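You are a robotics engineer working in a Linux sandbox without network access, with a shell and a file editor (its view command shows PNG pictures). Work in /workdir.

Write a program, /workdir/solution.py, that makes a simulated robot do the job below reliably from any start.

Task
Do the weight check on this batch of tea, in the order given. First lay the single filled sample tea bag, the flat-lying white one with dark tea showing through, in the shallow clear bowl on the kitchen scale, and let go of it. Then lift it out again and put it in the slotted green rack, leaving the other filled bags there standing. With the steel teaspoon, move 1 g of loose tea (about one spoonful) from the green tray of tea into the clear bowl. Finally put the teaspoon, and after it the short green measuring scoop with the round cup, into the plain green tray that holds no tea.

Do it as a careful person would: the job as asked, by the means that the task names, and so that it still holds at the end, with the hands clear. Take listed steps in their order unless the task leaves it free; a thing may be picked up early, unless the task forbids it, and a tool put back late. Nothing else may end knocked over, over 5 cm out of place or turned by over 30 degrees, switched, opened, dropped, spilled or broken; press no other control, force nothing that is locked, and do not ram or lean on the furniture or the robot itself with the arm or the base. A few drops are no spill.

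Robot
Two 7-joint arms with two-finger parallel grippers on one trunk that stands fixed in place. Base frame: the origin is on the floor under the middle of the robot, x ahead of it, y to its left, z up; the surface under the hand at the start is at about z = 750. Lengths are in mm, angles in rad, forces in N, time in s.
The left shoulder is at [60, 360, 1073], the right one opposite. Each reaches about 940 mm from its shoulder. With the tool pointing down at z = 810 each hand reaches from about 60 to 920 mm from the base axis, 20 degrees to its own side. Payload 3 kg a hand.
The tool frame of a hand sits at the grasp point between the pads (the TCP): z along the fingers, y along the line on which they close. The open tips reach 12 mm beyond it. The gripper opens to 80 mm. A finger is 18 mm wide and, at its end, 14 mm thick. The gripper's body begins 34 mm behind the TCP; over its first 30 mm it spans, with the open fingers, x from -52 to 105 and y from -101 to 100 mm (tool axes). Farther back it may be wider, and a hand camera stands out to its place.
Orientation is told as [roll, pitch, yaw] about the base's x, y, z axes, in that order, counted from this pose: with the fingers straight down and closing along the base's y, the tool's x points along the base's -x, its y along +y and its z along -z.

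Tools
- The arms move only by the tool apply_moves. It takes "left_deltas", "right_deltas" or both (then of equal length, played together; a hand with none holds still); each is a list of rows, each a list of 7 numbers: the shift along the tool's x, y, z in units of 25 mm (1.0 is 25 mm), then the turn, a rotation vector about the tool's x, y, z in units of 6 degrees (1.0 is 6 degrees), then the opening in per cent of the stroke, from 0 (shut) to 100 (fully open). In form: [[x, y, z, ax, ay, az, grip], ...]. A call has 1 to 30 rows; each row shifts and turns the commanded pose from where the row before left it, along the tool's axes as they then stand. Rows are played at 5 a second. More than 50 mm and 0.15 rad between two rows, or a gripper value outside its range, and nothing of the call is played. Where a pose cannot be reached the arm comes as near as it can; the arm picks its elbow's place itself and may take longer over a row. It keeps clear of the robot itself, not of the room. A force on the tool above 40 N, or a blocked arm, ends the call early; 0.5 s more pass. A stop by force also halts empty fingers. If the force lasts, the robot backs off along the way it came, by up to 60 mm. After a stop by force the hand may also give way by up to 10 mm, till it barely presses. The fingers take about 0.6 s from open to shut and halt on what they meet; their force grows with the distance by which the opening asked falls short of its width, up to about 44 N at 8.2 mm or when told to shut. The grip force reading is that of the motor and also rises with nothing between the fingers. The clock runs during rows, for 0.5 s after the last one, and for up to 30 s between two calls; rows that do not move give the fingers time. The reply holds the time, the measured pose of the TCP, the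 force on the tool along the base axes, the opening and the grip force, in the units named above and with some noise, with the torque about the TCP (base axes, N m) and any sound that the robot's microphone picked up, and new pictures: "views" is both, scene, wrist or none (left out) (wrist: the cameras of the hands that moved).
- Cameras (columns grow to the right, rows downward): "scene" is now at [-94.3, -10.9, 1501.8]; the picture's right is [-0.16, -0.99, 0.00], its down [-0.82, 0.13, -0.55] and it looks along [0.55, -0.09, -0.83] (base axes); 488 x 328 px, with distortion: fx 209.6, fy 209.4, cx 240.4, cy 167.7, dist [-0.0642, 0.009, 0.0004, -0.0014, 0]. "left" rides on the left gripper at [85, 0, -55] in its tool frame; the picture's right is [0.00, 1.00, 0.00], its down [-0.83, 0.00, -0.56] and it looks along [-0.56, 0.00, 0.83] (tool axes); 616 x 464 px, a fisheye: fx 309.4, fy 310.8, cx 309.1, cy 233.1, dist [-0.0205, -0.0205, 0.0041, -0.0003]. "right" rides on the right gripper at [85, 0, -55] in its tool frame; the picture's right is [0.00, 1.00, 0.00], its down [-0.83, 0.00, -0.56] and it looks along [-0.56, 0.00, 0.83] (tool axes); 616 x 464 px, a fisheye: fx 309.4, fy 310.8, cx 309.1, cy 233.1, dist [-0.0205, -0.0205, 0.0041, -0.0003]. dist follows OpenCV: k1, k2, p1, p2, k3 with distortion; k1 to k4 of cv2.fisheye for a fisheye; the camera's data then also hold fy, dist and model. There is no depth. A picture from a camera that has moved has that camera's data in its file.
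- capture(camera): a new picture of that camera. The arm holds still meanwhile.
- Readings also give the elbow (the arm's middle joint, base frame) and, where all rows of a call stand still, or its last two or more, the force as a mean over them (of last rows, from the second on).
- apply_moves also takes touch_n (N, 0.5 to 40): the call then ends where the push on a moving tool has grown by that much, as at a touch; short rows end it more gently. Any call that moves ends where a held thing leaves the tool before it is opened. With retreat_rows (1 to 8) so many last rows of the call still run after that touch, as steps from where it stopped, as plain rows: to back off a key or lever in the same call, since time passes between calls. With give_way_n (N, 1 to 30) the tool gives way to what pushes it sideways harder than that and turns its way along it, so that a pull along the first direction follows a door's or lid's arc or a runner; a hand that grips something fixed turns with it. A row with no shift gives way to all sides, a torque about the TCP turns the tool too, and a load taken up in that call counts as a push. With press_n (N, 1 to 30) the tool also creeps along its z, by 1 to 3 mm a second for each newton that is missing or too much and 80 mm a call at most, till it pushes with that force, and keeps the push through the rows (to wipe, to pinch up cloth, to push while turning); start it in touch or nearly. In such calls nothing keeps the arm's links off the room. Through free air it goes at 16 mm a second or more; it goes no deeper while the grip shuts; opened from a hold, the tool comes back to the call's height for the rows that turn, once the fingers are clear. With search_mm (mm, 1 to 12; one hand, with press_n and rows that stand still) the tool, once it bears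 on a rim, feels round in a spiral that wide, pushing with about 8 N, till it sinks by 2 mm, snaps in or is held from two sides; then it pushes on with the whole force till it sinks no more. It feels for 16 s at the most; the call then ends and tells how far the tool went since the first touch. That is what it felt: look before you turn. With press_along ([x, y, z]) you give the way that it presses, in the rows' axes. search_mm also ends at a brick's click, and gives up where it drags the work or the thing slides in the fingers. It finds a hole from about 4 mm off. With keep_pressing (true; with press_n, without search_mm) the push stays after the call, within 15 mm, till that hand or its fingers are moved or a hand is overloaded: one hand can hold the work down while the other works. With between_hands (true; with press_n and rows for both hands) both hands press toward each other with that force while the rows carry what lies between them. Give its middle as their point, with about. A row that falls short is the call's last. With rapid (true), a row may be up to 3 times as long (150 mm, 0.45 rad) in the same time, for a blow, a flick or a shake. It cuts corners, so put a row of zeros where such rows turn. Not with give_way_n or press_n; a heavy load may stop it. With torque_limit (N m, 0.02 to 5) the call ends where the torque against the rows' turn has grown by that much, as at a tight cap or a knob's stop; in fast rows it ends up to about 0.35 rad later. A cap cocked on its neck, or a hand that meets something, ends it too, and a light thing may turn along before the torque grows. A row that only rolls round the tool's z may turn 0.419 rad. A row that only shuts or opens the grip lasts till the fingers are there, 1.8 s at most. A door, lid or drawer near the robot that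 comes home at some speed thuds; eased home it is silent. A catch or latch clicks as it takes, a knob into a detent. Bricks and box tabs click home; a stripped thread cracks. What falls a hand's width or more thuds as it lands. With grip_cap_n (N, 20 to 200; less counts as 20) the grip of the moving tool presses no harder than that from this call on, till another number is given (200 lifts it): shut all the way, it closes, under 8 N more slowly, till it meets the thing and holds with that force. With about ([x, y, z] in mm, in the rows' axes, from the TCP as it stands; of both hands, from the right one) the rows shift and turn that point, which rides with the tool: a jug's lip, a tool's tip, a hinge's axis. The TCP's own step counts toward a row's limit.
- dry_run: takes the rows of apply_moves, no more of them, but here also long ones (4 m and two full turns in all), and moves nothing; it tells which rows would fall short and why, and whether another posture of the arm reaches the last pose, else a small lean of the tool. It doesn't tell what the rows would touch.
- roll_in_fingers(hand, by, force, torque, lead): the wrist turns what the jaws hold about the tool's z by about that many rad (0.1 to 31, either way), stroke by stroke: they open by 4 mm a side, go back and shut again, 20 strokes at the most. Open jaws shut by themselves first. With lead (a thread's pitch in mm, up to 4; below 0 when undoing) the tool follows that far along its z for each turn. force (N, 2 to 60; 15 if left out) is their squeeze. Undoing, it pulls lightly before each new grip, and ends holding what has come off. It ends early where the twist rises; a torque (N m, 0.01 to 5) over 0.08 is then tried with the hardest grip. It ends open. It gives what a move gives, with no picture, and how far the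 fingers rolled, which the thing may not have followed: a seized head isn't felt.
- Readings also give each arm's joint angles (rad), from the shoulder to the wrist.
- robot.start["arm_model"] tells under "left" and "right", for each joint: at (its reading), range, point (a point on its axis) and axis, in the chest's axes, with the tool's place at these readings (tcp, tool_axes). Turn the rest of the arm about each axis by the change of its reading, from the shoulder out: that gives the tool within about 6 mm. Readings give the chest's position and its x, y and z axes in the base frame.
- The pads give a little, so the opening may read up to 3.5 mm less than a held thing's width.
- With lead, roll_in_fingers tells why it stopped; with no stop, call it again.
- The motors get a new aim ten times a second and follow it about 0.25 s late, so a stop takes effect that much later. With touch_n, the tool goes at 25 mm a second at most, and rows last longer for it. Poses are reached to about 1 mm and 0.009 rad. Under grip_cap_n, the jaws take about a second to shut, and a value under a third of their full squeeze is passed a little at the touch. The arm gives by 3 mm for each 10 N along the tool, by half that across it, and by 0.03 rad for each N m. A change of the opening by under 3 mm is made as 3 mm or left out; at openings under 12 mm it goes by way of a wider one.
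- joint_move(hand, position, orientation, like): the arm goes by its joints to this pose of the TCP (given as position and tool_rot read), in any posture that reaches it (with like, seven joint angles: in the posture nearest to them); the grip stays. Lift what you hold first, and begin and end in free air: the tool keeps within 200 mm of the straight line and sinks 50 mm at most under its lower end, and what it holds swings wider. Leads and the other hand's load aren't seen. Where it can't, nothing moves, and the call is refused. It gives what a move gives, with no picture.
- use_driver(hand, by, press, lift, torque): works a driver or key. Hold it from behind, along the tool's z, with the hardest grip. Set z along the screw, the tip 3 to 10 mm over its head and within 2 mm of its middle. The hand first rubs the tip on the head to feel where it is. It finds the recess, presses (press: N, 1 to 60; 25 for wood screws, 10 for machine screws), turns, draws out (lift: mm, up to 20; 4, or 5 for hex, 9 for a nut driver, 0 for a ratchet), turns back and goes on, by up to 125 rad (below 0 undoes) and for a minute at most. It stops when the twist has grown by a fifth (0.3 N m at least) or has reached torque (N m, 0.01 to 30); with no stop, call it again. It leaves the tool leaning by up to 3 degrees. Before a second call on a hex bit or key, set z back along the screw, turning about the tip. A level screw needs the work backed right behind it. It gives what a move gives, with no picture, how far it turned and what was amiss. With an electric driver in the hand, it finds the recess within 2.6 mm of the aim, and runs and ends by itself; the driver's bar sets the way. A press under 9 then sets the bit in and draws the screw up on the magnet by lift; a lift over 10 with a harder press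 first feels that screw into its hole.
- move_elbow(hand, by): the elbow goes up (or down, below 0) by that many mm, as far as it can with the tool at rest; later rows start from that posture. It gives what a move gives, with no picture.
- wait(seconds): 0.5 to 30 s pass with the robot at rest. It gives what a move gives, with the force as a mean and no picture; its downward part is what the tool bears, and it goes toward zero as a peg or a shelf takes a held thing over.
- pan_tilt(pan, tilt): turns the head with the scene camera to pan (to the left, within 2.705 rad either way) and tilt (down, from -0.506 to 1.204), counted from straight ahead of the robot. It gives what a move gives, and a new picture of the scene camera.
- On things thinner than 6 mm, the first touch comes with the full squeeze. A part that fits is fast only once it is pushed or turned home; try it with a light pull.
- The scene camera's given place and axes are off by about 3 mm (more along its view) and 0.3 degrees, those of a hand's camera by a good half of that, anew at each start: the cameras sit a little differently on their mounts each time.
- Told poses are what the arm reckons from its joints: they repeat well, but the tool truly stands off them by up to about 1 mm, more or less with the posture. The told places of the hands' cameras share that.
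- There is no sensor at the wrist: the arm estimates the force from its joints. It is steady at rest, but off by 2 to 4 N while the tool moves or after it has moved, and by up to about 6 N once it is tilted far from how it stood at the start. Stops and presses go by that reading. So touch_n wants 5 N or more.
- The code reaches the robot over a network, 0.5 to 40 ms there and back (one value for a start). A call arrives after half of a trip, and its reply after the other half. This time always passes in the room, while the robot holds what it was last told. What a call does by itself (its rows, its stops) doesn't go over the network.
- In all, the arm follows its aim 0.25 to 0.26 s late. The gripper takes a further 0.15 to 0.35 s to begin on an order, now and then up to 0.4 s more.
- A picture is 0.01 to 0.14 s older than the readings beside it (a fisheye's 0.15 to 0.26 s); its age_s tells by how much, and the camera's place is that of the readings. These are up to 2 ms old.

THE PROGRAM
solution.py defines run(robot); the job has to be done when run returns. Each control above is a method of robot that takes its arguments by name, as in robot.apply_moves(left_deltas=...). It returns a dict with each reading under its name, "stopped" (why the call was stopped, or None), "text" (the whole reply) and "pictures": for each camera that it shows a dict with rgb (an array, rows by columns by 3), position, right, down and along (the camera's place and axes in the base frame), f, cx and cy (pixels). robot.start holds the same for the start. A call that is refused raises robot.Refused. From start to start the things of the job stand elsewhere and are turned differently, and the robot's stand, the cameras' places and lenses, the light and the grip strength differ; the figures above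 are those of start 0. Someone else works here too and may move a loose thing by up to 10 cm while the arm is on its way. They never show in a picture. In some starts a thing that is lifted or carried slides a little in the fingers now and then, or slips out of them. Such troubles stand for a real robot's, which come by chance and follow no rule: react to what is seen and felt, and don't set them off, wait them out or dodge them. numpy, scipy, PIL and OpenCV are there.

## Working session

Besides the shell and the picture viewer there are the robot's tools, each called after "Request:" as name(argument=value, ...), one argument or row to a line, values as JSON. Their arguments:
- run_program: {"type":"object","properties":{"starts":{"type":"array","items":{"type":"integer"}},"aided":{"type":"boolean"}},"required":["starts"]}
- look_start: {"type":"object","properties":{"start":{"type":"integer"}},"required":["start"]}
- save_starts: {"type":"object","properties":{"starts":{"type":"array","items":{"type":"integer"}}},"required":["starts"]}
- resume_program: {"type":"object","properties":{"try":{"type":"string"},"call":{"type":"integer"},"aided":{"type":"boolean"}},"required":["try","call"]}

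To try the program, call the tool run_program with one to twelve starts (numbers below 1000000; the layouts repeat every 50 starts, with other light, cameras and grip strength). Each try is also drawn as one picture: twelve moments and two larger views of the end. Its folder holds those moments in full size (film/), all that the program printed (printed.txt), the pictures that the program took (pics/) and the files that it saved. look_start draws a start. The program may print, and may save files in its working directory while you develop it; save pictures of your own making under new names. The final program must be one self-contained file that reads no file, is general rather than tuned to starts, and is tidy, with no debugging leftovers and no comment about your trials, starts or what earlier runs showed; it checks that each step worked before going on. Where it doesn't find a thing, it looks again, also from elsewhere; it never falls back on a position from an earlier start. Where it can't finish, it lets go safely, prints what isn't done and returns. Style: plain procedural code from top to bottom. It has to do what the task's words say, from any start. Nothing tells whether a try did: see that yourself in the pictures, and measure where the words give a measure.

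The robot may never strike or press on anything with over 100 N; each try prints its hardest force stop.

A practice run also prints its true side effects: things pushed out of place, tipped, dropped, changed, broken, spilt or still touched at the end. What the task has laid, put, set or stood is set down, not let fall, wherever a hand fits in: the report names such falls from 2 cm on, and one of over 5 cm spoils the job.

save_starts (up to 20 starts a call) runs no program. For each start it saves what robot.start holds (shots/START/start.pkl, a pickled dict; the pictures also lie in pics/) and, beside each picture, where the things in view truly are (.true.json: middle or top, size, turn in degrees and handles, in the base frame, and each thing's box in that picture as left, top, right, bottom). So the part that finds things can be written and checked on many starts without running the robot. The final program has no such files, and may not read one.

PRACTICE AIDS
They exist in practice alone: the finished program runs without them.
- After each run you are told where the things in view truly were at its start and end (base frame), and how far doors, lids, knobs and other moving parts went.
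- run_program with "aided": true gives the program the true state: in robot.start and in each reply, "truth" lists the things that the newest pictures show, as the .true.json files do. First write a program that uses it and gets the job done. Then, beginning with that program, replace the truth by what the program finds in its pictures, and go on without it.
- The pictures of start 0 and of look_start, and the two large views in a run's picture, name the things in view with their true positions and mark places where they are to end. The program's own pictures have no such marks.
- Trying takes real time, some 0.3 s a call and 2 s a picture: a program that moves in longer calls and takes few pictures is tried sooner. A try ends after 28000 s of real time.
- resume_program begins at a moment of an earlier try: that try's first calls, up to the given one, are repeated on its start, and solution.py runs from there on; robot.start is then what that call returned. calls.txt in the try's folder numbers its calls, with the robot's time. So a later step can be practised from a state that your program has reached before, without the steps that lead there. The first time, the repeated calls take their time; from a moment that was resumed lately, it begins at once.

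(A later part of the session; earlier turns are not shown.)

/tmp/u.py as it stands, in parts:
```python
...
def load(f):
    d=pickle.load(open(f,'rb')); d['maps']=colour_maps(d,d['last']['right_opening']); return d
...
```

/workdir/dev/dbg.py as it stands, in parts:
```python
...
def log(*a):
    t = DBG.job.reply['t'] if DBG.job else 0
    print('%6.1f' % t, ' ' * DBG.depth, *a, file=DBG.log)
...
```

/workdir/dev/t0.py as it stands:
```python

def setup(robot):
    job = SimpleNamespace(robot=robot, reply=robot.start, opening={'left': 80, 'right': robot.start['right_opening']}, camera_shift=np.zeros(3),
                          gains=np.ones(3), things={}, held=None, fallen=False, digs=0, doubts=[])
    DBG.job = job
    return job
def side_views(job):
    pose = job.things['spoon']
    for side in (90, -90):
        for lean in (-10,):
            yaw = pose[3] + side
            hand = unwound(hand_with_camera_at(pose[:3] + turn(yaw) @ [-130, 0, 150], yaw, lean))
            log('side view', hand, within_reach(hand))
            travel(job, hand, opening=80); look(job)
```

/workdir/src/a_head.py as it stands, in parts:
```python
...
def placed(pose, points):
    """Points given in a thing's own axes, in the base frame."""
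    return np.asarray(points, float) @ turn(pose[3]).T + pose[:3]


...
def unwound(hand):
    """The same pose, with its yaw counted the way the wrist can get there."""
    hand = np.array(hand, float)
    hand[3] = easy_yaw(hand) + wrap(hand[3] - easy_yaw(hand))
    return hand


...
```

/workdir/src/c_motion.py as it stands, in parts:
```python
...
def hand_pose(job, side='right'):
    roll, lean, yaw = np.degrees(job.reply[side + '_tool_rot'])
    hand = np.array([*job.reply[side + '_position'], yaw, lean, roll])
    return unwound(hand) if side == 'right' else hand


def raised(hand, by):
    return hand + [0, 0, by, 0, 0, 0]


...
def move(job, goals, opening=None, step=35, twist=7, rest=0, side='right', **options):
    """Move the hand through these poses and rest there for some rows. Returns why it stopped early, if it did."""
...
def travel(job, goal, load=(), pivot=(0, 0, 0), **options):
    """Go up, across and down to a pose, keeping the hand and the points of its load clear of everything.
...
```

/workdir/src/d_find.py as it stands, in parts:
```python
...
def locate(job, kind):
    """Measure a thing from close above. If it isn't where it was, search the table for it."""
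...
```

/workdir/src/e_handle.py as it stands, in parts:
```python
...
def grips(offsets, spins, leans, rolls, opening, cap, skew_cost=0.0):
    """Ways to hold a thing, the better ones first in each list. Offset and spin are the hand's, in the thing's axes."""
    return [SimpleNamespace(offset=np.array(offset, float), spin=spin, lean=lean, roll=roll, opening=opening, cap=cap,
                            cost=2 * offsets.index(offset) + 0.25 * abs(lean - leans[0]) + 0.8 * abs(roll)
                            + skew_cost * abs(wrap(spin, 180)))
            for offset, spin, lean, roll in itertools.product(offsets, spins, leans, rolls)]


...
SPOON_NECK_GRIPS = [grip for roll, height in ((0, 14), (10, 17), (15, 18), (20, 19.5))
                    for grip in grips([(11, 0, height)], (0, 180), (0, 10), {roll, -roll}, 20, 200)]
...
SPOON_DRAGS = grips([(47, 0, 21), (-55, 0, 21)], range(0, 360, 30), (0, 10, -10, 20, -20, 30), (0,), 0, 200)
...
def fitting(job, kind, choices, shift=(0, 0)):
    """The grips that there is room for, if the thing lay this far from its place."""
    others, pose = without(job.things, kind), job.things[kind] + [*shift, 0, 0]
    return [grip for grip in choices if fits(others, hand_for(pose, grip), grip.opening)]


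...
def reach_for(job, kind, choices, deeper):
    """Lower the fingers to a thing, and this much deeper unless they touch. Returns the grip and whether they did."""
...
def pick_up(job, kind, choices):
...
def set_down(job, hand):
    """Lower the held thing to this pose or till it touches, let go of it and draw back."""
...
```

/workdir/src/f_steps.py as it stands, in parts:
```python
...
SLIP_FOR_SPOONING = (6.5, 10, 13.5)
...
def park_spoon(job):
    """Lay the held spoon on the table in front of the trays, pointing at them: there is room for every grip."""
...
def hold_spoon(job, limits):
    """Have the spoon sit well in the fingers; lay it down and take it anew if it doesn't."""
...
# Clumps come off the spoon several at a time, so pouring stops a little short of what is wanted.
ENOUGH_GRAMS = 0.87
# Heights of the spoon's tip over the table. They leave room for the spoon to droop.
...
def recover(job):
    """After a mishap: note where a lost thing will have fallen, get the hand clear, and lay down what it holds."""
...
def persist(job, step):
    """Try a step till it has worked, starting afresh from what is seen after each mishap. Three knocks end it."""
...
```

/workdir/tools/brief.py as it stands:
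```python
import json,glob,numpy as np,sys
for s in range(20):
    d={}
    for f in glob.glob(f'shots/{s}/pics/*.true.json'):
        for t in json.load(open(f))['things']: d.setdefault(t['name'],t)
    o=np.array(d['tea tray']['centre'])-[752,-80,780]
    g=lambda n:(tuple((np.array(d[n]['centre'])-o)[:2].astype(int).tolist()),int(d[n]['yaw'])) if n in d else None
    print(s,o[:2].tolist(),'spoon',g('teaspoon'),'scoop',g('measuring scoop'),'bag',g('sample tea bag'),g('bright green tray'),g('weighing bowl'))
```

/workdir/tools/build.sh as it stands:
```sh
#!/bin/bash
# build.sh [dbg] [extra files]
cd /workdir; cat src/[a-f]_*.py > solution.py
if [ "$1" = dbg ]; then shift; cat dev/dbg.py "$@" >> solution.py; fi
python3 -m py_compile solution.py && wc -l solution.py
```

```bash
cd /workdir; head -8 runs/062_start318/log.txt | cut -c1-250; echo; head -12 runs/063_start318/log.txt | cut -c1-250
```

```text
 392.5   change_posture [ 443.5 -190.2  830.1  181.4   19.6    0. ] .. -> None joints [0.26, 0.19, -0.01, 2.62, -1.59, 0.07, -1.34] hand [ 443.3 -190.4  830.3  181.3   19.6    0. ]
 393.2  measure_spoon -> [-0.3  0.9 -3.5] p1 truetilt 1 mytilt 1.3 open 5.9
 402.5  dig -30 71 -> None 
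 409.9  pour bowl (-5 -16) 1.61 21 -> None 
 413.5  weigh_by_eye -> 0.8103495 clumps 9.6 p2
 420.6  pour bowl (-5 14) 1.61 30 -> None 
 423.7  weigh_by_eye -> 0.9989 clumps 11.9 p3
 423.7  0.9989

 397.0    change_posture [ 646.7 -213.3  870.8  181.7   26.    -0.3] .. -> None joints [0.56, 0.65, -0.38, 1.67, -2.86, -0.43, 0.03] hand [ 646.7 -213.3  870.8  181.7   26.    -0.3]
 398.4    change_posture [ 647.1 -214.2  869.6  181.5   31.5   -0.5] .. -> None joints [0.58, 0.59, -0.39, 1.77, -2.86, -0.28, 0.03] hand [ 647.1 -214.2  869.6  181.5   31.5   -0.5]
 402.4    change_posture [ 646.8 -213.1  870.7  181.5   37.5   -0.6] .. -> None joints [-0.27, 0.47, 0.42, 2.12, -1.94, 0.2, -1.24] hand [ 646.9 -213.6  870.6  181.5   37.3   -0.6]
 402.4   unwind -> None joints [-0.27, 0.47, 0.42, 2.12, -1.94, 0.2, -1.24] hand [ 646.9 -213.6  870.6  181.5   37.3   -0.6]
 411.7   pour tea tray (-30 0) 1.61 68 -> None 
 418.2    set_down [ 450.5 -148.4  767.   181.6   20.     0. ] -> None hand [ 450.8 -148.7  811.8  181.4   19.4   -0.2] open 17.9 f 0 elbow [ 232. -341. 1350.]
 418.2   park_spoon -> None 
 418.2  recover -> None hand [ 450.8 -148.7  811.8  181.4   19.4   -0.2] open 17.9 f 0 elbow [ 232. -341. 1350.]
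 425.6   spot pic plain tray [692.3 -13.4 750.    3.3] 130 -> ([692.2 -13.8 750.    3.7] 0.18) p1 err [1.2 0.2 0.7] tilt 0
 429.6   spot pic bowl [ 628.4 -365.6  750.     0. ] 130 -> ([ 628.4 -365.6  750.     0. ] 0.29) p2 err [-0.6 -1.6  0. ] tilt 0
 432.2   spot pic tea tray [ 699.5 -181.5  750.     1.6] 130 -> ([ 703.  -181.5  750.     1.6] 0.32) p3 err [ 1.  -1.5 -0.4] tilt 0
 435.5   spot pic spoon [ 465.9 -148.4  750.     1.5] 130 -> ([ 466.7 -150.4  750.     0.7] 0.27) p4 err [ 1.7 -2.4 -0.3] tilt 0
```

```bash
cd /workdir; grep -n '!!' runs/045_start262/log.txt | head -4 | cut -c1-200; grep -n -B3 -m1 '!! Mishap(.the hand did not' runs/045_start262/log.txt | cut -c1-220; ls runs | grep -E '019_start10|041_start162|031_start4'; grep -m2 'did not get' runs/019_start10/log.txt | cut -c1-200; cat dev/t5.py; ls runs/045_start262/*.pkl | tail -32 | head -8; ls runs/031_start4/*.pkl | tail -5
```

```text
84: 372.4   choose_drop plain tray [(-86, 0), (-76, 0), (-66, 0)] .. [-20 -25 -15 -30 -10] (0) !! Mishap('there is no room for the scoop in the plain tray')
019_start10
031_start4
041_start162

def run(robot):
    job = setup(robot)
    job.things, job.camera_shift = pickle.load(open('/workdir/dev/state4.pkl', 'rb'))
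    job.things['spoon'] = np.array([560, -81, 750, -97.])
    persist(job, hold_spoon)
    # lay it along the tray and push it against the wall
    tray = job.things['tea tray']
    park_spoon(job); locate(job, 'spoon'); pick_up(job, 'spoon', [g for g in SPOON_NECK_GRIPS if g.roll == -20 and g.spin == 0 and g.lean == 0])
    set_down(job, unwound([*placed(tray, [-185, 40, 20]), tray[3] + 90, 0, -20]))
    for at in ((47, 0, 17), (-55, 0, 16)):
        locate(job, 'spoon')
        reach_for(job, 'spoon', grips([at], (90,), (30,), (0,), 0, 200))
        hand = hand_pose(job) + [26, 0, 0, 0, 0, 0]
        log('push', move(job, [hand, raised(hand, 45)], step=8))
    locate(job, 'spoon')
    persist(job, hold_spoon)
runs/045_start262/p014_locate.pkl
runs/045_start262/p015_locate.pkl
runs/045_start262/p016_locate.pkl
runs/045_start262/p017_approach.pkl
runs/045_start262/p018_put_in.pkl
runs/045_start262/p019_shed_bag.pkl
runs/045_start262/p020_locate.pkl
runs/045_start262/p021_locate.pkl
runs/031_start4/p025_locate.pkl
runs/031_start4/p026_approach.pkl
runs/031_start4/p027_measure_spoon.pkl
runs/031_start4/p028_run.pkl
runs/031_start4/state.pkl
```

```bash
cd /workdir; tail -16 runs/045_start262/log.txt | cut -c1-200; cat runs/045_start262/printed.txt | head -5;  awk '$2>366 && $2<385' runs/045_start262/calls.txt | grep -v dry_run | head -20; head -3 runs/019_start10/printed.txt; tail -8 runs/019_start10/log.txt | cut -c1-200; tail -3 runs/019_start10/calls.txt; head -c 400 runs/049_start262/log.txt
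```

```text
 411.7   recover -> None hand [ 577.9 -263.2  935.1  -12.5  -17.5    7.5] open 80.1 f 0 elbow [ 254. -351. 1335.]
 413.3   recover -> None hand [ 572.9 -264.6  936.9  -12.   -17.5    7.5] open 80.1 f 0 elbow [ 250. -353. 1339.]
 414.2   recover -> None hand [ 572.9 -264.6  937.   -12.   -17.5    7.5] open 80.1 f 0 elbow [ 250. -353. 1339.]
 415.9   recover -> None hand [ 569.3 -265.6  938.8  -12.   -17.5    7.5] open 80.1 f 0 elbow [ 247. -353. 1341.]
 416.8   recover -> None hand [ 569.3 -265.6  938.9  -12.   -17.5    7.5] open 80.1 f 0 elbow [ 246. -353. 1341.]
 418.4   recover -> None hand [ 565.9 -266.4  939.6  -11.5  -17.     7.4] open 80.1 f 0 elbow [ 245. -355. 1342.]
 419.4   recover -> None hand [ 565.9 -266.4  939.6  -11.5  -17.     7.4] open 80.1 f 0 elbow [ 245. -355. 1342.]
 421.0   recover -> None hand [ 561.6 -267.8  940.8  -11.5  -17.     7.4] open 80.1 f 0 elbow [ 242. -355. 1344.]
 421.9   recover -> None hand [ 561.6 -267.8  940.8  -11.5  -17.     7.4] open 80.1 f 0 elbow [ 242. -355. 1344.]
 423.6   recover -> None hand [ 558.4 -268.5  942.1  -11.   -17.     7.4] open 80.1 f 0 elbow [ 239. -357. 1346.]
 424.5   recover -> None hand [ 558.4 -268.5  942.1  -11.   -17.     7.4] open 80.1 f 0 elbow [ 239. -357. 1346.]
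 426.2   recover -> None hand [ 555.7 -269.3  944.1  -11.   -17.     7.4] open 80.1 f 0 elbow [ 236. -358. 1348.]
 427.1   recover -> None hand [ 555.7 -269.3  944.1  -11.   -17.     7.4] open 80.1 f 0 elbow [ 236. -358. 1348.]
 428.7   recover -> None hand [ 551.3 -270.1  944.9  -10.5  -17.     7.4] open 80.1 f 0 elbow [ 233. -359. 1350.]
 429.6   recover -> None hand [ 551.3 -270.1  944.9  -10.5  -17.     7.4] open 80.1 f 0 elbow [ 233. -359. 1350.]
 430.4  persist withdraw -> False 
tea in the bowl: about 0.90 g
stow_scoop: there is no room for the scoop in the plain tray
stow_scoop: the hand did not get there
stow_scoop: the hand did not get there
stow_scoop: the hand did not get there
235 366.9 s apply_moves
236 368.6 s apply_moves
237 369.8 s apply_moves
238 372.4 s apply_moves
264 374.0 s apply_moves
265 375.2 s apply_moves
266 376.7 s apply_moves
267 378.8 s apply_moves
268 380.3 s apply_moves
269 381.6 s apply_moves
270 383.8 s apply_moves
271 384.7 s apply_moves
tea in the bowl: about 0.82 g
stow_scoop: the hand did not get there
stow_scoop: the hand did not get there
 350.1   set_down [614.7  83.3 783.5 219.   10.    0. ] -> None hand [614.3  82.2 828.1 219.4  10.    0. ] open 59.7 f 0 elbow [ 386. -371. 1071.]
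 353.4   recover -> None hand [617.9  80.6 871.2 202.3  10.6   0.2] open 79.4 f 0 elbow [ 386. -370. 1072.]
 355.1   recover -> None hand [618.6  79.  874.  198.9  10.5   0. ] open 79.4 f 0 elbow [ 386. -369. 1071.]
 356.8   recover -> None hand [619.4  76.8 876.  195.4  10.5   0. ] open 79.4 f 0 elbow [ 386. -369. 1081.]
 358.5   recover -> None hand [620.5  76.  876.9 193.9  10.5   0. ] open 79.4 f 0 elbow [ 386. -369. 1078.]
 360.2   recover -> None hand [620.3  75.2 876.8 192.9  10.5   0. ] open 79.4 f 0 elbow [ 386. -369. 1078.]
 361.9   recover -> None hand [620.4  73.7 879.2 189.6  10.6  -0.5] open 79.4 f 0 elbow [ 386. -371. 1075.]
 361.9  persist stow_scoop -> False 
235 360.9 s apply_moves
236 361.9 s apply_moves
237 368.1 s apply_moves
 390.4   recover -> None hand [ 599.9 -200.4 1029.8   -0.1    0.1    0.2] open 80.1 f 0 elbow [ 166. -330. 1381.]
 393.3   spot pic plain tray [789.3  37.8 750.    2.8] 130 -> ([789.5  37.9 750.    2.8] 0.16) p1
 398.4   spot pic scoop [ 542.4 -491.   750.   100.5] 130 -> ([ 542.3 -491.   750.   107.4] 0.25) p2
 398.4   choose_grip scoop .. -> None 
 398.4     choose_grip scoop .. -> grip([ 0.  0.
```

```bash
cd /workdir; cat > dev/t9.py <<'E'

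def run(robot):
    job = setup(robot); job.opening['right'] = robot.start['right_opening']
    log('start', np.round(job.reply['right_joint angles'], 2).tolist(), hand_pose(job))
    recover(job)
    log('end', np.round(job.reply['right_joint angles'], 2).tolist(), hand_pose(job))
    travel(job, [450, -300, 1030, 0, 0, 0], opening=80)
    travel(job, [700, 50, 900, 0, 0, 0], opening=80)
E
tools/build.sh dbg dev/t0.py dev/t9.py; awk '$2>350' runs/019_start10/calls.txt | head -4
```

```text
1331 solution.py
223 350.1 s apply_moves
224 351.7 s apply_moves
225 352.4 s apply_moves
226 353.4 s apply_moves
```

Request:
resume_program(
  try="045_start262",
  call=271,
  aided=true,
)

```text
start 262: the program crashed; ended at 385 s after 1 calls; force stops 0; side effects: none; picture: runs/064_start262/film.png
truly, at the start (base frame, mm): sample tea bag middle [590.0, 67.0, 757.0], turned -90.0 degrees; weighing bowl middle [729.0, -314.0, 801.0], turned -90.0 degrees; slotted rack middle [801.0, 265.0, 781.0], turned -90.0 degrees; teaspoon middle [582.0, -112.0, 757.0], turned -76.0 degrees; tea tray middle [802.0, -130.0, 780.0], turned -89.0 degrees; bright green tray middle [791.0, 36.0, 780.0], turned -87.0 degrees; measuring scoop middle [541.0, -480.0, 763.0], turned 101.0 degrees; tare button middle [639.0, -301.0, 772.0], slid to -0.0 (shut 0.0, open 2.0); power button middle [645.0, -281.0, 772.0], slid to -0.0 (shut 0.0, open 2.0); filled tea bag middle [703.0, 173.0, 825.0], turned -89.0 degrees; filled tea bag middle [723.0, 173.0, 825.0], turned -90.0 degrees; filled tea bag middle [740.0, 173.0, 824.0], turned -89.0 degrees; kitchen scale middle [706.0, -308.0, 766.0], turned -105.0 degrees; filled tea bag middle [757.0, 172.0, 826.0],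 turned -90.0 degrees; filled tea bag middle [710.0, 249.0, 825.0], turned -89.0 degrees; filled tea bag middle [727.0, 248.0, 826.0], turned -91.0 degrees
truly, at the end (base frame, mm): sample tea bag middle [637.0, 204.0, 781.0]; weighing bowl middle [729.0, -314.0, 801.0], turned -90.0 degrees; slotted rack middle [801.0, 265.0, 781.0], turned -90.0 degrees; teaspoon middle [779.0, 9.0, 761.0], turned 3.0 degrees; tea tray middle [802.0, -130.0, 780.0], turned -89.0 degrees; bright green tray middle [791.0, 36.0, 780.0], turned -87.0 degrees; measuring scoop middle [539.0, -480.0, 763.0], turned 108.0 degrees; tare button middle [639.0, -301.0, 772.0], slid to -0.0 (shut 0.0, open 2.0); power button middle [645.0, -281.0, 772.0], slid to -0.0 (shut 0.0, open 2.0); kitchen scale middle [706.0, -308.0, 766.0], turned -105.0 degrees; empty tea bag middle [677.0, -457.0, 758.0]; empty tea bag middle [687.0, -466.0, 757.0]; pink basket middle [747.0, -463.0, 786.0], turned -91.0 degrees; empty tea bag middle [766.0, -466.0, 797.0]; bag bundle middle [795.0, -464.0, 798.0], turned -91.0 degrees; bag bundle middle [820.0, -465.0, 798.0], turned -92.0 degrees
truly, parts that move: tare button slides from 0 (shut) to 2 (open) mm: -0 at the start, -0 to -0 on the way, -0 at the end; power button slides from 0 (shut) to 2 (open) mm: -0 at the start, -0 to -0 on the way, -0 at the end
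Traceback (most recent call last):
  File "solution.py", line 1328, in run
    recover(job)
    ~~~~~~~^^^^^
  File "solution.py", line 1281, in w
    try: r = fn(job, *a, **k)
             ~~^^^^^^^^^^^^^^
  File "solution.py", line 1182, in recover
    move(job, [], rest=2)
    ~~~~^^^^^^^^^^^^^^^^^
  File "solution.py", line 1281, in w
    try: r = fn(job, *a, **k)
             ~~^^^^^^^^^^^^^^
  File "solution.py", line 363, in move
    job.reply = job.robot.apply_moves(**{side + '_deltas': rows[first:first + 30]}, **options)
                ~~~~~~~~~~~~~~~~~~~~~^^^^^^^^^^^^^^^^^^^^^^^^^^^^^^^^^^^^^^^^^^^^^^^^^^^^^^^^^
Refused: 100.12499999999999 is not a number from 0 to 100
```

Request:
resume_program(
  try="019_start10",
  call=226,
  aided=true,
)

```text
start 10: the program ran to its end; ended at 375 s after 21 calls; force stops 0; side effects: none; picture: runs/065_start10/film.png
truly, at the start (base frame, mm): sample tea bag middle [490.0, 117.0, 757.0], turned -90.0 degrees; weighing bowl middle [629.0, -264.0, 801.0], turned -90.0 degrees; slotted rack middle [701.0, 315.0, 781.0], turned -90.0 degrees; teaspoon middle [422.0, -78.0, 757.0], turned -85.0 degrees; tea tray middle [702.0, -80.0, 780.0], turned -89.0 degrees; bright green tray middle [691.0, 86.0, 780.0], turned -87.0 degrees; measuring scoop middle [431.0, -358.0, 763.0], turned -152.0 degrees; filled tea bag middle [603.0, 223.0, 825.0], turned -89.0 degrees; filled tea bag middle [623.0, 223.0, 825.0], turned -90.0 degrees; filled tea bag middle [640.0, 223.0, 824.0], turned -89.0 degrees; filled tea bag middle [657.0, 222.0, 826.0], turned -90.0 degrees; filled tea bag middle [678.0, 223.0, 825.0], turned -91.0 degrees; filled tea bag middle [695.0, 223.0, 825.0], turned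 -90.0 degrees; filled tea bag middle [717.0, 223.0, 824.0], turned -91.0 degrees; filled tea bag middle [610.0, 299.0, 825.0], turned -89.0 degrees; filled tea bag middle [627.0, 299.0, 826.0], turned -91.0 degrees
truly, at the end (base frame, mm): sample tea bag middle [531.0, 270.0, 781.0]; weighing bowl middle [629.0, -265.0, 801.0], turned -90.0 degrees; slotted rack middle [701.0, 315.0, 781.0], turned -90.0 degrees; teaspoon middle [720.0, 60.0, 761.0], turned 3.0 degrees; tea tray middle [702.0, -80.0, 780.0], turned -89.0 degrees; bright green tray middle [691.0, 86.0, 780.0], turned -87.0 degrees; measuring scoop middle [614.0, 68.0, 767.0], turned -87.0 degrees; green spoon middle [700.0, 125.0, 762.0], turned 0.0 degrees; filled tea bag middle [695.0, 223.0, 825.0], turned -90.0 degrees; filled tea bag middle [717.0, 223.0, 824.0], turned -91.0 degrees; filled tea bag middle [678.0, 223.0, 825.0], turned -91.0 degrees; filled tea bag middle [734.0, 221.0, 827.0], turned -91.0 degrees; filled tea bag middle [657.0, 222.0, 826.0], turned -90.0 degrees; filled tea bag middle [751.0, 223.0, 828.0], turned -90.0 degrees; filled tea bag middle [640.0, 223.0, 824.0], turned -89.0 degrees; filled tea bag middle [769.0, 223.0, 825.0], turned -90.0 degrees
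truly, parts that move: tare button slides from 0 (shut) to 2 (open) mm: -0 at the start, -0 to -0 on the way, -0 at the end; power button slides from 0 (shut) to 2 (open) mm: -0 at the start, -0 to -0 on the way, -0 at the end
```

```bash
cd /workdir; cat runs/064_start262/log.txt runs/065_start10/log.txt | cut -c1-250
```

```text
 384.7  start [-0.26, 0.47, 0.4, 1.85, 2.85, -0.57, -2.56] [ 592.5 -334.1  911.2  -17.8  -15.8    7.4]
 384.7   move [] !! Refused('100.12499999999999 is not a number from 0 to 100')
 384.7  recover !! Refused('100.12499999999999 is not a number from 0 to 100')
 353.4  start [2.86, -1.57, -1.59, 1.6, -1.72, 1.44, -2.2] [618.   80.6 871.1 202.3  10.6   0.2]
 356.6    change_posture [617.9  80.6 871.1 202.3  10.6   0.2] .. -> None joints [2.86, -1.57, -1.59, 1.6, -1.72, 1.44, -2.2] hand [617.9  80.6 871.1 202.3  10.6   0.2]
 359.0    change_posture [617.9  80.6 871.1 202.3  10.6   0.2] .. -> None joints [2.86, -1.57, -1.59, 1.6, -1.72, 1.44, -2.2] hand [617.9  80.6 871.1 202.3  10.6   0.2]
 361.4    change_posture [618.   80.6 871.1 202.3  10.6   0.2] .. -> None joints [2.86, -1.57, -1.59, 1.6, -1.72, 1.44, -2.2] hand [618.   80.6 871.1 202.3  10.6   0.2]
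 363.8    change_posture [617.9  80.6 871.1 202.3  10.6   0.2] .. -> None joints [2.86, -1.57, -1.59, 1.6, -1.72, 1.44, -2.2] hand [617.9  80.6 871.1 202.3  10.6   0.2]
 369.8    change_posture [ 600 -200 1000    0    0    0] .. -> None joints [0.35, 0.12, -0.06, 2.1, 0.01, 0.91, 0.28] hand [ 600.5 -199.7 1000.5    0.    -0.1    0.2]
 369.8   unwind -> None joints [0.35, 0.12, -0.06, 2.1, 0.01, 0.91, 0.28] hand [ 600.5 -199.7 1000.5    0.    -0.1    0.2]
 369.8  recover -> None hand [ 600.5 -199.7 1000.5    0.    -0.1    0.2] open 79.4 f 0 elbow [ 175. -324. 1376.]
 369.8  end [0.35, 0.12, -0.06, 2.1, 0.01, 0.91, 0.28] [ 600.5 -199.7 1000.5    0.    -0.1    0.2]
```

```bash
cd /workdir; sed -i "s/job.opening\['right'\] = robot.start\['right_opening'\]/job.opening['right'] = 80/" dev/t9.py; tools/build.sh dbg dev/t0.py dev/t9.py
```

```text
1331 solution.py
```

Request:
resume_program(
  try="045_start262",
  call=271,
  aided=true,
)

```text
start 262: the program ran to its end; ended at 396 s after 6 calls; force stops 0; side effects: none; picture: runs/066_start262/film.png
truly, at the start (base frame, mm): sample tea bag middle [590.0, 67.0, 757.0], turned -90.0 degrees; weighing bowl middle [729.0, -314.0, 801.0], turned -90.0 degrees; slotted rack middle [801.0, 265.0, 781.0], turned -90.0 degrees; teaspoon middle [582.0, -112.0, 757.0], turned -76.0 degrees; tea tray middle [802.0, -130.0, 780.0], turned -89.0 degrees; bright green tray middle [791.0, 36.0, 780.0], turned -87.0 degrees; measuring scoop middle [541.0, -480.0, 763.0], turned 101.0 degrees; tare button middle [639.0, -301.0, 772.0], slid to -0.0 (shut 0.0, open 2.0); power button middle [645.0, -281.0, 772.0], slid to -0.0 (shut 0.0, open 2.0); filled tea bag middle [703.0, 173.0, 825.0], turned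 -89.0 degrees; filled tea bag middle [723.0, 173.0, 825.0], turned -90.0 degrees; filled tea bag middle [740.0, 173.0, 824.0], turned -89.0 degrees; kitchen scale middle [706.0, -308.0, 766.0], turned -105.0 degrees; filled tea bag middle [757.0, 172.0, 826.0], turned -90.0 degrees; filled tea bag middle [710.0, 249.0, 825.0], turned -89.0 degrees; filled tea bag middle [727.0, 248.0, 826.0], turned -91.0 degrees
truly, at the end (base frame, mm): sample tea bag middle [637.0, 204.0, 781.0]; weighing bowl middle [729.0, -314.0, 801.0], turned -90.0 degrees; slotted rack middle [801.0, 265.0, 781.0], turned -90.0 degrees; teaspoon middle [779.0, 9.0, 761.0], turned 3.0 degrees; tea tray middle [802.0, -130.0, 780.0], turned -89.0 degrees; bright green tray middle [791.0, 36.0, 780.0], turned -87.0 degrees; filled tea bag middle [703.0, 173.0, 825.0], turned -89.0 degrees; filled tea bag middle [723.0, 173.0, 825.0], turned -90.0 degrees; filled tea bag middle [740.0, 173.0, 824.0], turned -89.0 degrees; filled tea bag middle [757.0, 172.0, 826.0], turned -90.0 degrees; filled tea bag middle [778.0, 173.0, 825.0], turned -91.0 degrees; green spoon middle [800.0, 75.0, 762.0], turned 0.0 degrees; filled tea bag middle [795.0, 173.0, 825.0], turned -90.0 degrees; filled tea bag middle [817.0, 173.0, 824.0], turned -91.0 degrees; filled tea bag middle [834.0, 171.0, 827.0], turned -91.0 degrees; filled tea bag middle [851.0, 173.0, 828.0], turned -90.0 degrees
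truly, parts that move: tare button slides from 0 (shut) to 2 (open) mm: -0 at the start, -0 to -0 on the way, -0 at the end; power button slides from 0 (shut) to 2 (open) mm: -0 at the start, -0 to -0 on the way, -0 at the end
```

```bash
cd /workdir; cat runs/066_start262/log.txt | cut -c1-250; ls runs/041_start162/*.pkl | sed -n 45,49p; ls runs/031_start4/state.pkl dev/state4.pkl
```

```text
 384.7  start [-0.26, 0.47, 0.4, 1.85, 2.85, -0.57, -2.56] [ 592.5 -334.1  911.2  -17.8  -15.8    7.4]
 390.9    change_posture [ 592.  -334.7  911.8  -18.4  -20.6   10.7] .. -> None joints [0.72, 0.18, -0.57, 2.48, 0.77, 0.14, -0.29] hand [ 592.  -334.5  911.8  -18.3  -20.6   10.7]
 390.9   unwind -> None joints [0.72, 0.18, -0.57, 2.48, 0.77, 0.14, -0.29] hand [ 592.  -334.5  911.8  -18.3  -20.6   10.7]
 390.9  recover -> None hand [ 592.  -334.5  911.8  -18.3  -20.6   10.7] open 80.1 f 0 elbow [ 184. -311. 1371.]
 390.9  end [0.72, 0.18, -0.57, 2.48, 0.77, 0.14, -0.29] [ 592.  -334.5  911.8  -18.3  -20.6   10.7]
runs/041_start162/p045_locate.pkl
runs/041_start162/p046_locate.pkl
runs/041_start162/p047_locate.pkl
runs/041_start162/p048_locate.pkl
runs/041_start162/p049_locate.pkl
dev/state4.pkl
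runs/031_start4/state.pkl
```

```bash
cd /workdir; cat > dev/t6.py <<'E'

def run(robot):
    job = setup(robot); job.opening['right'] = 80
    p = pickle.load(open('/workdir/runs/041_start162/p047_locate.pkl', 'rb'))
    job.things = p['things']; job.camera_shift = p['shift']; job.gains = p['gains']
    persist(job, stow_scoop)
    persist(job, withdraw)
E
tools/build.sh dbg dev/t0.py dev/t6.py
```

```text
1330 solution.py
```

Request:
resume_program(
  try="041_start162",
  call=239,
  aided=true,
)

```text
start 162: the program ran to its end; ended at 445 s after 45 calls; force stops 0; side effects: none; picture: runs/067_start162/film.png
truly, at the start (base frame, mm): sample tea bag middle [590.0, 67.0, 757.0], turned -90.0 degrees; weighing bowl middle [729.0, -314.0, 801.0], turned -90.0 degrees; slotted rack middle [801.0, 265.0, 781.0], turned -90.0 degrees; teaspoon middle [582.0, -112.0, 757.0], turned -76.0 degrees; tea tray middle [802.0, -130.0, 780.0], turned -88.0 degrees; bright green tray middle [791.0, 36.0, 780.0], turned -87.0 degrees; measuring scoop middle [541.0, -479.0, 763.0], turned 101.0 degrees; filled tea bag middle [703.0, 173.0, 825.0], turned -89.0 degrees; filled tea bag middle [723.0, 174.0, 825.0], turned -90.0 degrees; tare button middle [639.0, -301.0, 772.0], slid to -0.0 (shut 0.0, open 2.0); power button middle [645.0, -281.0, 772.0], slid to -0.0 (shut 0.0, open 2.0); filled tea bag middle [740.0, 173.0, 824.0], turned -89.0 degrees; filled tea bag middle [710.0, 250.0, 825.0], turned -89.0 degrees; filled tea bag middle [757.0, 172.0, 826.0], turned -90.0 degrees; filled tea bag middle [727.0, 249.0, 826.0], turned -91.0 degrees; kitchen scale middle [706.0, -308.0, 766.0], turned -105.0 degrees
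truly, at the end (base frame, mm): sample tea bag middle [629.0, 226.0, 783.0]; weighing bowl middle [730.0, -315.0, 801.0], turned -90.0 degrees; slotted rack middle [801.0, 265.0, 781.0], turned -90.0 degrees; teaspoon middle [797.0, 10.0, 761.0], turned 4.0 degrees; tea tray middle [802.0, -130.0, 780.0], turned -88.0 degrees; bright green tray middle [790.0, 37.0, 780.0], turned -87.0 degrees; measuring scoop middle [712.0, 42.0, 767.0], turned 26.0 degrees; tare button middle [639.0, -301.0, 772.0], slid to -0.0 (shut 0.0, open 2.0); power button middle [645.0, -281.0, 772.0], slid to -0.0 (shut 0.0, open 2.0); kitchen scale middle [706.0, -308.0, 766.0], turned -105.0 degrees; empty tea bag middle [677.0, -457.0, 758.0]; empty tea bag middle [687.0, -466.0, 757.0]; pink basket middle [747.0, -463.0, 786.0], turned -91.0 degrees; empty tea bag middle [766.0, -465.0, 797.0]; bag bundle middle [795.0, -464.0, 798.0], turned -91.0 degrees
truly, parts that move: tare button slides from 0 (shut) to 2 (open) mm: -0 at the start, -0 to -0 on the way, -0 at the end; power button slides from 0 (shut) to 2 (open) mm: -0 at the start, -0 to -0 on the way, -0 at the end
```

```bash
cd /workdir; cat runs/067_start162/log.txt | cut -c1-200; cat > dev/t5.py <<'E'

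def hs(job): hold_spoon(job, SLIP_FOR_SPOONING)
def run(robot):
    job = setup(robot); job.opening['right'] = min(job.opening['right'], 80)
    job.things, job.camera_shift = pickle.load(open('/workdir/dev/state4.pkl', 'rb'))
    job.things['spoon'] = np.array([560, -81, 750, -97.])
    persist(job, hs)
    tray = job.things['tea tray']
    park_spoon(job); locate(job, 'spoon'); pick_up(job, 'spoon', [g for g in SPOON_NECK_GRIPS if g.roll == -20 and g.spin == 0 and g.lean == 0])
    set_down(job, unwound([*placed(tray, [-185, 40, 20]), tray[3] + 90, 0, -20]))
    for at in ((47, 0, 17), (-55, 0, 16)):
        locate(job, 'spoon')
        reach_for(job, 'spoon', grips([at], (90,), (30,), (0,), 0, 200), 8)
        hand = hand_pose(job) + [26, 0, 0, 0, 0, 0]
        log('push', move(job, [hand, raised(hand, 45)], step=8))
    locate(job, 'spoon')
    persist(job, hs)
    park_spoon(job)
E
tools/build.sh dbg dev/t0.py dev/t5.py
```

```text
 377.4   spot pic plain tray [788.9  37.4 750.    3.2] 130 -> ([788.8  37.2 750.    3.2] 0.19) p1 err [-2.2  1.2  0.2] tilt 0
 382.0   spot pic scoop [ 620.3 -351.4  750.   111.7] 130 -> ([ 621.2 -352.4  750.   111.3] 0.24) p2 err [-0.8 -0.4  1.3] tilt 0
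 382.0   choose_grip scoop .. -> None 
 382.0     choose_grip scoop .. -> grip([ 0.  0. 31.] spin 300 lean 0 roll -20) 
 391.5     spot pic scoop [ 621.2 -352.4  750.   111.3] 120 -> ([ 620.1 -353.4  750.   111.1] 0.18) p3 err [-1.9 -1.4  1.1] tilt 0
 391.5    approach scoop .. -> grip([ 0.  0. 31.] spin 300 lean 0 roll -20) hand [ 621.2 -352.7  835.6   51.4    0.1  -20.1] open 6.1 f 0 elbow [ 257. -341. 1333.]
 396.7    move [array([ 620.6, -352.9,  773. ,   51.2,    0. ,  -20. ])] -> stopped in row 8 (right hand): the force on the tool changed by as muc hand [ 620.5 -352.3  778.2   51.1   -0.1  -19.9] F [-
 402.7   drag scoop .. [(np.float64(-81.44778451304478), 0)] -> None 
 405.7   spot pic scoop [ 539.2 -352.9  750.   111.2] 130 -> ([ 541.7 -355.1  750.   116.4] 0.25) p4 err [-1.4 -1.5  0.4] tilt 0
 405.7   choose_grip scoop .. -> grip([ 0.  0. 27.] spin 18 lean 10 roll 0) 
 405.7     choose_grip scoop .. -> grip([ 0.  0. 27.] spin 18 lean 10 roll 0) 
 413.5     spot pic scoop [ 541.7 -355.1  750.   116.4] 120 -> ([ 543.4 -356.1  750.   116.2] 0.25) p5 err [ 0.3 -2.6  0.2] tilt 0
 413.5    approach scoop .. -> grip([ 0.  0. 27.] spin 18 lean 10 roll 0) hand [ 541.4 -355.9  831.9  134.6   10.4    0.2] open 67.0 f 0 elbow [ 219. -365. 1358.]
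 422.7   pick_up scoop .. -> None hand [ 559.8 -355.8  836.4  134.    10.    -0.2] open 48.6 f 18 elbow [ 226. -368. 1354.]
 422.7   choose_drop plain tray [(-86, 0), (-76, 0), (-66, 0)] .. [10  5 15  0 20] (0) -> [701.1  31.  782.2  39.2   5.    0. ] 
 436.8   set_down [701.1  31.  782.2  39.2   5.    0. ] -> None hand [700.7  30.5 826.2  39.4   5.4   0.1] open 58.7 f 0 elbow [ 328. -201. 1171.]
 439.8   spot pic scoop [703.4  32.5 753.   21.4] 130 -> ([699.5  36.7 753.    0. ] 0.29) p7 err [ -2.   -0.2 -26. ] tilt 0
 439.8  persist stow_scoop -> True 
 441.4    unwind -> None joints [0.54, 1.03, -0.04, 0.93, 0.08, 1.25, 0.49] hand [724.4  31.9 881.3   0.3   5.1   0. ]
 441.4   recover -> None hand [724.4  31.9 881.3   0.3   5.1   0. ] open 79.7 f 0 elbow [ 330. -201. 1165.]
 444.8  persist withdraw -> True 
1341 solution.py
```

Request:
resume_program(
  try="031_start4",
  call=171,
  aided=true,
)

```text
start 4: the program crashed; ended at 612 s after 247 calls; force stops 5, the hardest at 40 N; side effects: none; picture: runs/068_start4/film.png
truly, at the start (base frame, mm): sample tea bag middle [540.0, 17.0, 757.0], turned -90.0 degrees; weighing bowl middle [679.0, -364.0, 801.0], turned -90.0 degrees; slotted rack middle [751.0, 215.0, 781.0], turned -90.0 degrees; teaspoon middle [505.0, -115.0, 757.0], turned 3.0 degrees; tea tray middle [752.0, -180.0, 780.0], turned -88.0 degrees; bright green tray middle [741.0, -14.0, 780.0], turned -87.0 degrees; measuring scoop middle [479.0, -360.0, 763.0], turned 37.0 degrees; filled tea bag middle [653.0, 123.0, 825.0], turned -89.0 degrees; filled tea bag middle [673.0, 124.0, 825.0], turned -90.0 degrees; filled tea bag middle [660.0, 200.0, 825.0], turned -89.0 degrees; filled tea bag middle [690.0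, 123.0, 824.0], turned -89.0 degrees; filled tea bag middle [677.0, 199.0, 826.0], turned -91.0 degrees; filled tea bag middle [707.0, 122.0, 826.0], turned -90.0 degrees; filled tea bag middle [697.0, 199.0, 824.0], turned -89.0 degrees; filled tea bag middle [728.0, 123.0, 825.0], turned -91.0 degrees; filled tea bag middle [715.0, 197.0, 825.0], turned -89.0 degrees
truly, at the end (base frame, mm): sample tea bag middle [541.0, 18.0, 756.0]; weighing bowl middle [679.0, -364.0, 801.0], turned -90.0 degrees; slotted rack middle [751.0, 215.0, 781.0], turned -90.0 degrees; teaspoon middle [597.0, -157.0, 757.0], turned 103.0 degrees; tea tray middle [765.0, -186.0, 780.0], turned -85.0 degrees; bright green tray middle [741.0, -14.0, 780.0], turned -87.0 degrees; measuring scoop middle [479.0, -360.0, 763.0], turned 37.0 degrees; power button middle [595.0, -331.0, 772.0], slid to -0.0 (shut 0.0, open 2.0); tare button middle [589.0, -351.0, 772.0], slid to -0.0 (shut 0.0, open 2.0); kitchen scale middle [656.0, -358.0, 766.0], turned -105.0 degrees; filled tea bag middle [653.0, 123.0, 825.0], turned -89.0 degrees; green spoon middle [750.0, 25.0, 762.0], turned 0.0 degrees; filled tea bag middle [673.0, 124.0, 825.0], turned -90.0 degrees; filled tea bag middle [690.0, 123.0, 824.0], turned -89.0 degrees; filled tea bag middle [707.0, 122.0, 826.0], turned -90.0 degrees; filled tea bag middle [728.0, 123.0, 825.0], turned -91.0 degrees
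truly, parts that move: tare button slides from 0 (shut) to 2 (open) mm: -0 at the start, -0 to -0 on the way, -0 at the end; power button slides from 0 (shut) to 2 (open) mm: -0 at the start, -0 to -0 on the way, -0 at the end
hs: there is no room to take the spoon
hs: there is no room to take the spoon
hs: there is no room to take the spoon
hs: there is no room to take the spoon
hs: there is no room to take the spoon
hs: there is no room to take the spoon
hs: there is no room to take the spoon
hs: there is no room to take the spoon
hs: there is no room to take the spoon
hs: there is no room to take the spoon
hs: there is no room to take the spoon
hs: there is no room to take the spoon
Traceback (most recent call last):
  File "solution.py", line 1341, in run
    park_spoon(job)
    ~~~~~~~~~~^^^^^
  File "solution.py", line 1281, in w
    try: r = fn(job, *a, **k)
             ~~^^^^^^^^^^^^^^
  File "solution.py", line 910, in park_spoon
    return set_down(job, hand)
  File "solution.py", line 1281, in w
    try: r = fn(job, *a, **k)
             ~~^^^^^^^^^^^^^^
  File "solution.py", line 803, in set_down
    carry(job, raised(hand, 14))
    ~~~~~^^^^^^^^^^^^^^^^^^^^^^^
  File "solution.py", line 761, in carry
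    check_hold(job)
    ~~~~~~~~~~^^^^^
  File "solution.py", line 674, in check_hold
    raise Mishap(f'the {job.held} is not in the fingers')
<run_path>.Mishap: the None is not in the fingers
```

```bash
cd /workdir; grep -E 'drag|push|persist|!!|turn_spoon|roll_of|measure' runs/068_start4/log.txt | cut -c1-200
```

```text
 287.3   roll_of_spoon -> 180 tilt 176
 312.6   turn_spoon_over -> None 
 324.3   roll_of_spoon -> 12 tilt 18
 347.0   measure_spoon -> [ 1.7  3.  15. ] p7 truetilt 12 mytilt 2.8 open 5.6
 367.2   roll_of_spoon -> 12 tilt 18
 390.1   measure_spoon -> [ 0.5  2.8 13.7] p11 truetilt 10 mytilt 2.5 open 5.6
 411.3   roll_of_spoon -> 12 tilt 18
 434.2   measure_spoon -> [ 0.5  2.3 11.8] p15 truetilt 9 mytilt 2.5 open 5.6
 434.2  persist hs -> True 
 491.6  push None
 516.6  push None
 529.6   roll_of_spoon -> 0 tilt 5
 529.6    approach spoon .. !! Mishap('there is no room to take the spoon')
 529.6   drag spoon .. [(-45, 0)] !! Mishap('there is no room to take the spoon')
 536.9   roll_of_spoon -> 0 tilt 5
 536.9    approach spoon .. !! Mishap('there is no room to take the spoon')
 536.9   drag spoon .. [(-45, 0)] !! Mishap('there is no room to take the spoon')
 544.3   roll_of_spoon -> 0 tilt 5
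 544.3    approach spoon .. !! Mishap('there is no room to take the spoon')
 544.3   drag spoon .. [(-45, 0)] !! Mishap('there is no room to take the spoon')
 551.6   roll_of_spoon -> 0 tilt 5
 551.6    approach spoon .. !! Mishap('there is no room to take the spoon')
 551.6   drag spoon .. [(-45, 0)] !! Mishap('there is no room to take the spoon')
 559.0   roll_of_spoon -> 0 tilt 5
 559.0    approach spoon .. !! Mishap('there is no room to take the spoon')
 559.0   drag spoon .. [(-45, 0)] !! Mishap('there is no room to take the spoon')
 566.1   roll_of_spoon -> 0 tilt 5
 566.1    approach spoon .. !! Mishap('there is no room to take the spoon')
 566.1   drag spoon .. [(-45, 0)] !! Mishap('there is no room to take the spoon')
 573.2   roll_of_spoon -> 0 tilt 5
 573.2    approach spoon .. !! Mishap('there is no room to take the spoon')
 573.2   drag spoon .. [(-45, 0)] !! Mishap('there is no room to take the spoon')
 580.4   roll_of_spoon -> 0 tilt 5
 580.4    approach spoon .. !! Mishap('there is no room to take the spoon')
 580.4   drag spoon .. [(-45, 0)] !! Mishap('there is no room to take the spoon')
 587.7   roll_of_spoon -> 0 tilt 5
 587.7    approach spoon .. !! Mishap('there is no room to take the spoon')
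 587.7   drag spoon .. [(-45, 0)] !! Mishap('there is no room to take the spoon')
 594.9   roll_of_spoon -> 0 tilt 5
 594.9    approach spoon .. !! Mishap('there is no room to take the spoon')
 594.9   drag spoon .. [(-45, 0)] !! Mishap('there is no room to take the spoon')
 602.2   roll_of_spoon -> 0 tilt 5
 602.2    approach spoon .. !! Mishap('there is no room to take the spoon')
 602.2   drag spoon .. [(-45, 0)] !! Mishap('there is no room to take the spoon')
 609.5   roll_of_spoon -> 0 tilt 5
 609.5    approach spoon .. !! Mishap('there is no room to take the spoon')
 609.5   drag spoon .. [(-45, 0)] !! Mishap('there is no room to take the spoon')
 609.5  persist hs -> False 
 612.2   set_down [ 508.6 -146.6  772.5    1.8    0.   -20. ] !! Mishap('the None is not in the fingers')
 612.2  park_spoon !! Mishap('the None is not in the fingers')
```

```bash
cd /workdir; grep -n 'limit' runs/068_start4/log.txt | cut -c1-220; python3 - <<'E'
import glob,pickle
exec(''.join(open(f).read() for f in sorted(glob.glob('src/[a-f]_*.py'))))
p=pickle.load(open(sorted(glob.glob('runs/068_start4/p*.pkl'))[-1],'rb'))
job=SimpleNamespace(things=p['things']); print({k:v.round().tolist() for k,v in job.things.items()})
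def n(): return len(fitting(job,'spoon',SPOON_DRAGS)), len(fitting(job,'spoon',fitting(job,'spoon',SPOON_DRAGS),(-45,0))), len(fitting(job,'spoon',SPOON_NECK_GRIPS))
print(n()); job.things['tea tray']=np.array([765,-186,750,5.]); print(n())
tray=job.things['tea tray']
for d in (-150,-155,-160,-165,-170,-180):
  for yaw in (90,-90):
    job.things['spoon']=np.array([*placed(tray,[d,20,0]),5+yaw]); print(d,yaw,n())
E
```

```text
{'tea tray': [754.0, -179.0, 750.0, 2.0], 'plain tray': [741.0, -14.0, 750.0, 3.0], 'rack': [591.0, 210.0, 750.0, -0.0], 'basket': [699.0, -508.0, 750.0, -1.0], 'bowl': [678.0, -364.0, 750.0, 0.0], 'bag': [540.0, 17.0, 750.0, 179.0], 'scoop': [471.0, -368.0, 750.0, 36.0], 'spoon': [597.0, -157.0, 750.0, 102.0]}
(0, 0, 0)
(1, 1, 0)
-150 90 (0, 0, 0)
-150 -90 (0, 0, 0)
-155 90 (0, 0, 0)
-155 -90 (0, 0, 0)
-160 90 (0, 0, 0)
-160 -90 (0, 0, 0)
-165 90 (1, 1, 0)
-165 -90 (1, 1, 0)
-170 90 (1, 1, 0)
-170 -90 (1, 1, 0)
-180 90 (5, 5, 2)
-180 -90 (6, 6, 2)
```

```bash
cd /workdir; sed -i 's/^ENOUGH_GRAMS = 0.87/ENOUGH_GRAMS = 0.9/' src/f_steps.py; tools/build.sh dbg; python3 tools/brief.py 2>/dev/null | cut -c1-150
```

```text
1309 solution.py
0 [0.0, 0.0] spoon ((469, -115), -93) scoop ((485, -246), 167) bag ((540, 117), -90) ((741, 86), -87) ((679, -264), -90)
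1 [50.0, 0.0] spoon ((502, -93), -29) scoop ((492, -210), -22) bag ((540, 117), -90) ((741, 86), -87) ((679, -264), -90)
2 [50.0, -50.0] spoon ((501, -45), 163) scoop ((476, -287), 128) bag ((540, 117), -90) ((741, 86), -87) ((679, -264), -90)
3 [-50.0, -50.0] spoon ((482, -19), 101) scoop ((511, -270), 92) bag ((540, 117), -90) ((741, 86), -87) ((679, -264), -90)
4 [0.0, -100.0] spoon ((505, -15), 3) scoop ((479, -260), 37) bag ((540, 117), -90) ((741, 86), -87) ((679, -264), -90)
5 [50.0, -100.0] spoon ((502, -53), 122) scoop ((474, -346), -120) bag ((540, 117), -90) ((741, 86), -87) ((679, -264), -90)
6 [0.0, -50.0] spoon ((469, -22), 98) scoop ((476, -225), -108) bag ((540, 117), -90) ((741, 86), -87) ((679, -264), -90)
7 [-50.0, -50.0] spoon ((554, -3), 88) scoop ((501, -285), 69) bag ((540, 117), -90) ((741, 86), -87) ((679, -264), -90)
8 [0.0, -50.0] spoon ((510, -193), 92) scoop ((485, -337), -99) bag ((540, 117), -90) ((741, 86), -87) ((679, -264), -90)
9 [0.0, -50.0] spoon ((465, -5), -98) scoop ((482, -193), -68) bag ((540, 117), -90) ((741, 86), -87) ((679, -264), -90)
10 [-50.0, 0.0] spoon ((472, -78), -85) scoop ((481, -358), -152) bag ((540, 117), -90) ((741, 86), -87) ((679, -264), -90)
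11 [-50.0, -50.0] spoon ((504, -8), -48) scoop ((497, -252), -103) bag ((540, 117), -90) ((741, 86), -87) ((679, -264), -90)
12 [50.0, -50.0] spoon ((532, -62), -76) scoop ((491, -429), 101) bag ((540, 117), -90) ((741, 86), -87) ((679, -264), -90)
13 [50.0, -50.0] spoon ((472, -107), -83) scoop ((487, -337), 89) bag ((540, 117), -90) ((741, 86), -87) ((679, -264), -90)
14 [-50.0, 0.0] spoon ((500, -13), 143) scoop ((496, -210), 175) bag ((540, 117), -90) ((741, 86), -87) ((679, -264), -90)
15 [0.0, -100.0] spoon ((486, -120), 58) scoop ((478, -310), -48) bag ((540, 117), -90) ((741, 86), -87) ((679, -264), -90)
16 [-50.0, -50.0] spoon ((494, -83), -173) scoop ((500, -282), -90) bag ((540, 117), -90) ((741, 86), -87) ((679, -264), -90)
17 [0.0, 0.0] spoon ((505, -158), 86) scoop ((478, -450), -51) bag ((540, 117), -90) ((741, 86), -87) ((679, -264), -90)
18 [-50.0, -100.0] spoon ((493, -177), -104) scoop ((489, -422), -66) bag ((540, 117), -90) ((741, 86), -87) ((679, -264), -90)
19 [50.0, -100.0] spoon ((493, -62), 4) scoop ((474, -223), 109) bag ((540, 117), -90) ((741, 86), -87) ((679, -264), -90)
```

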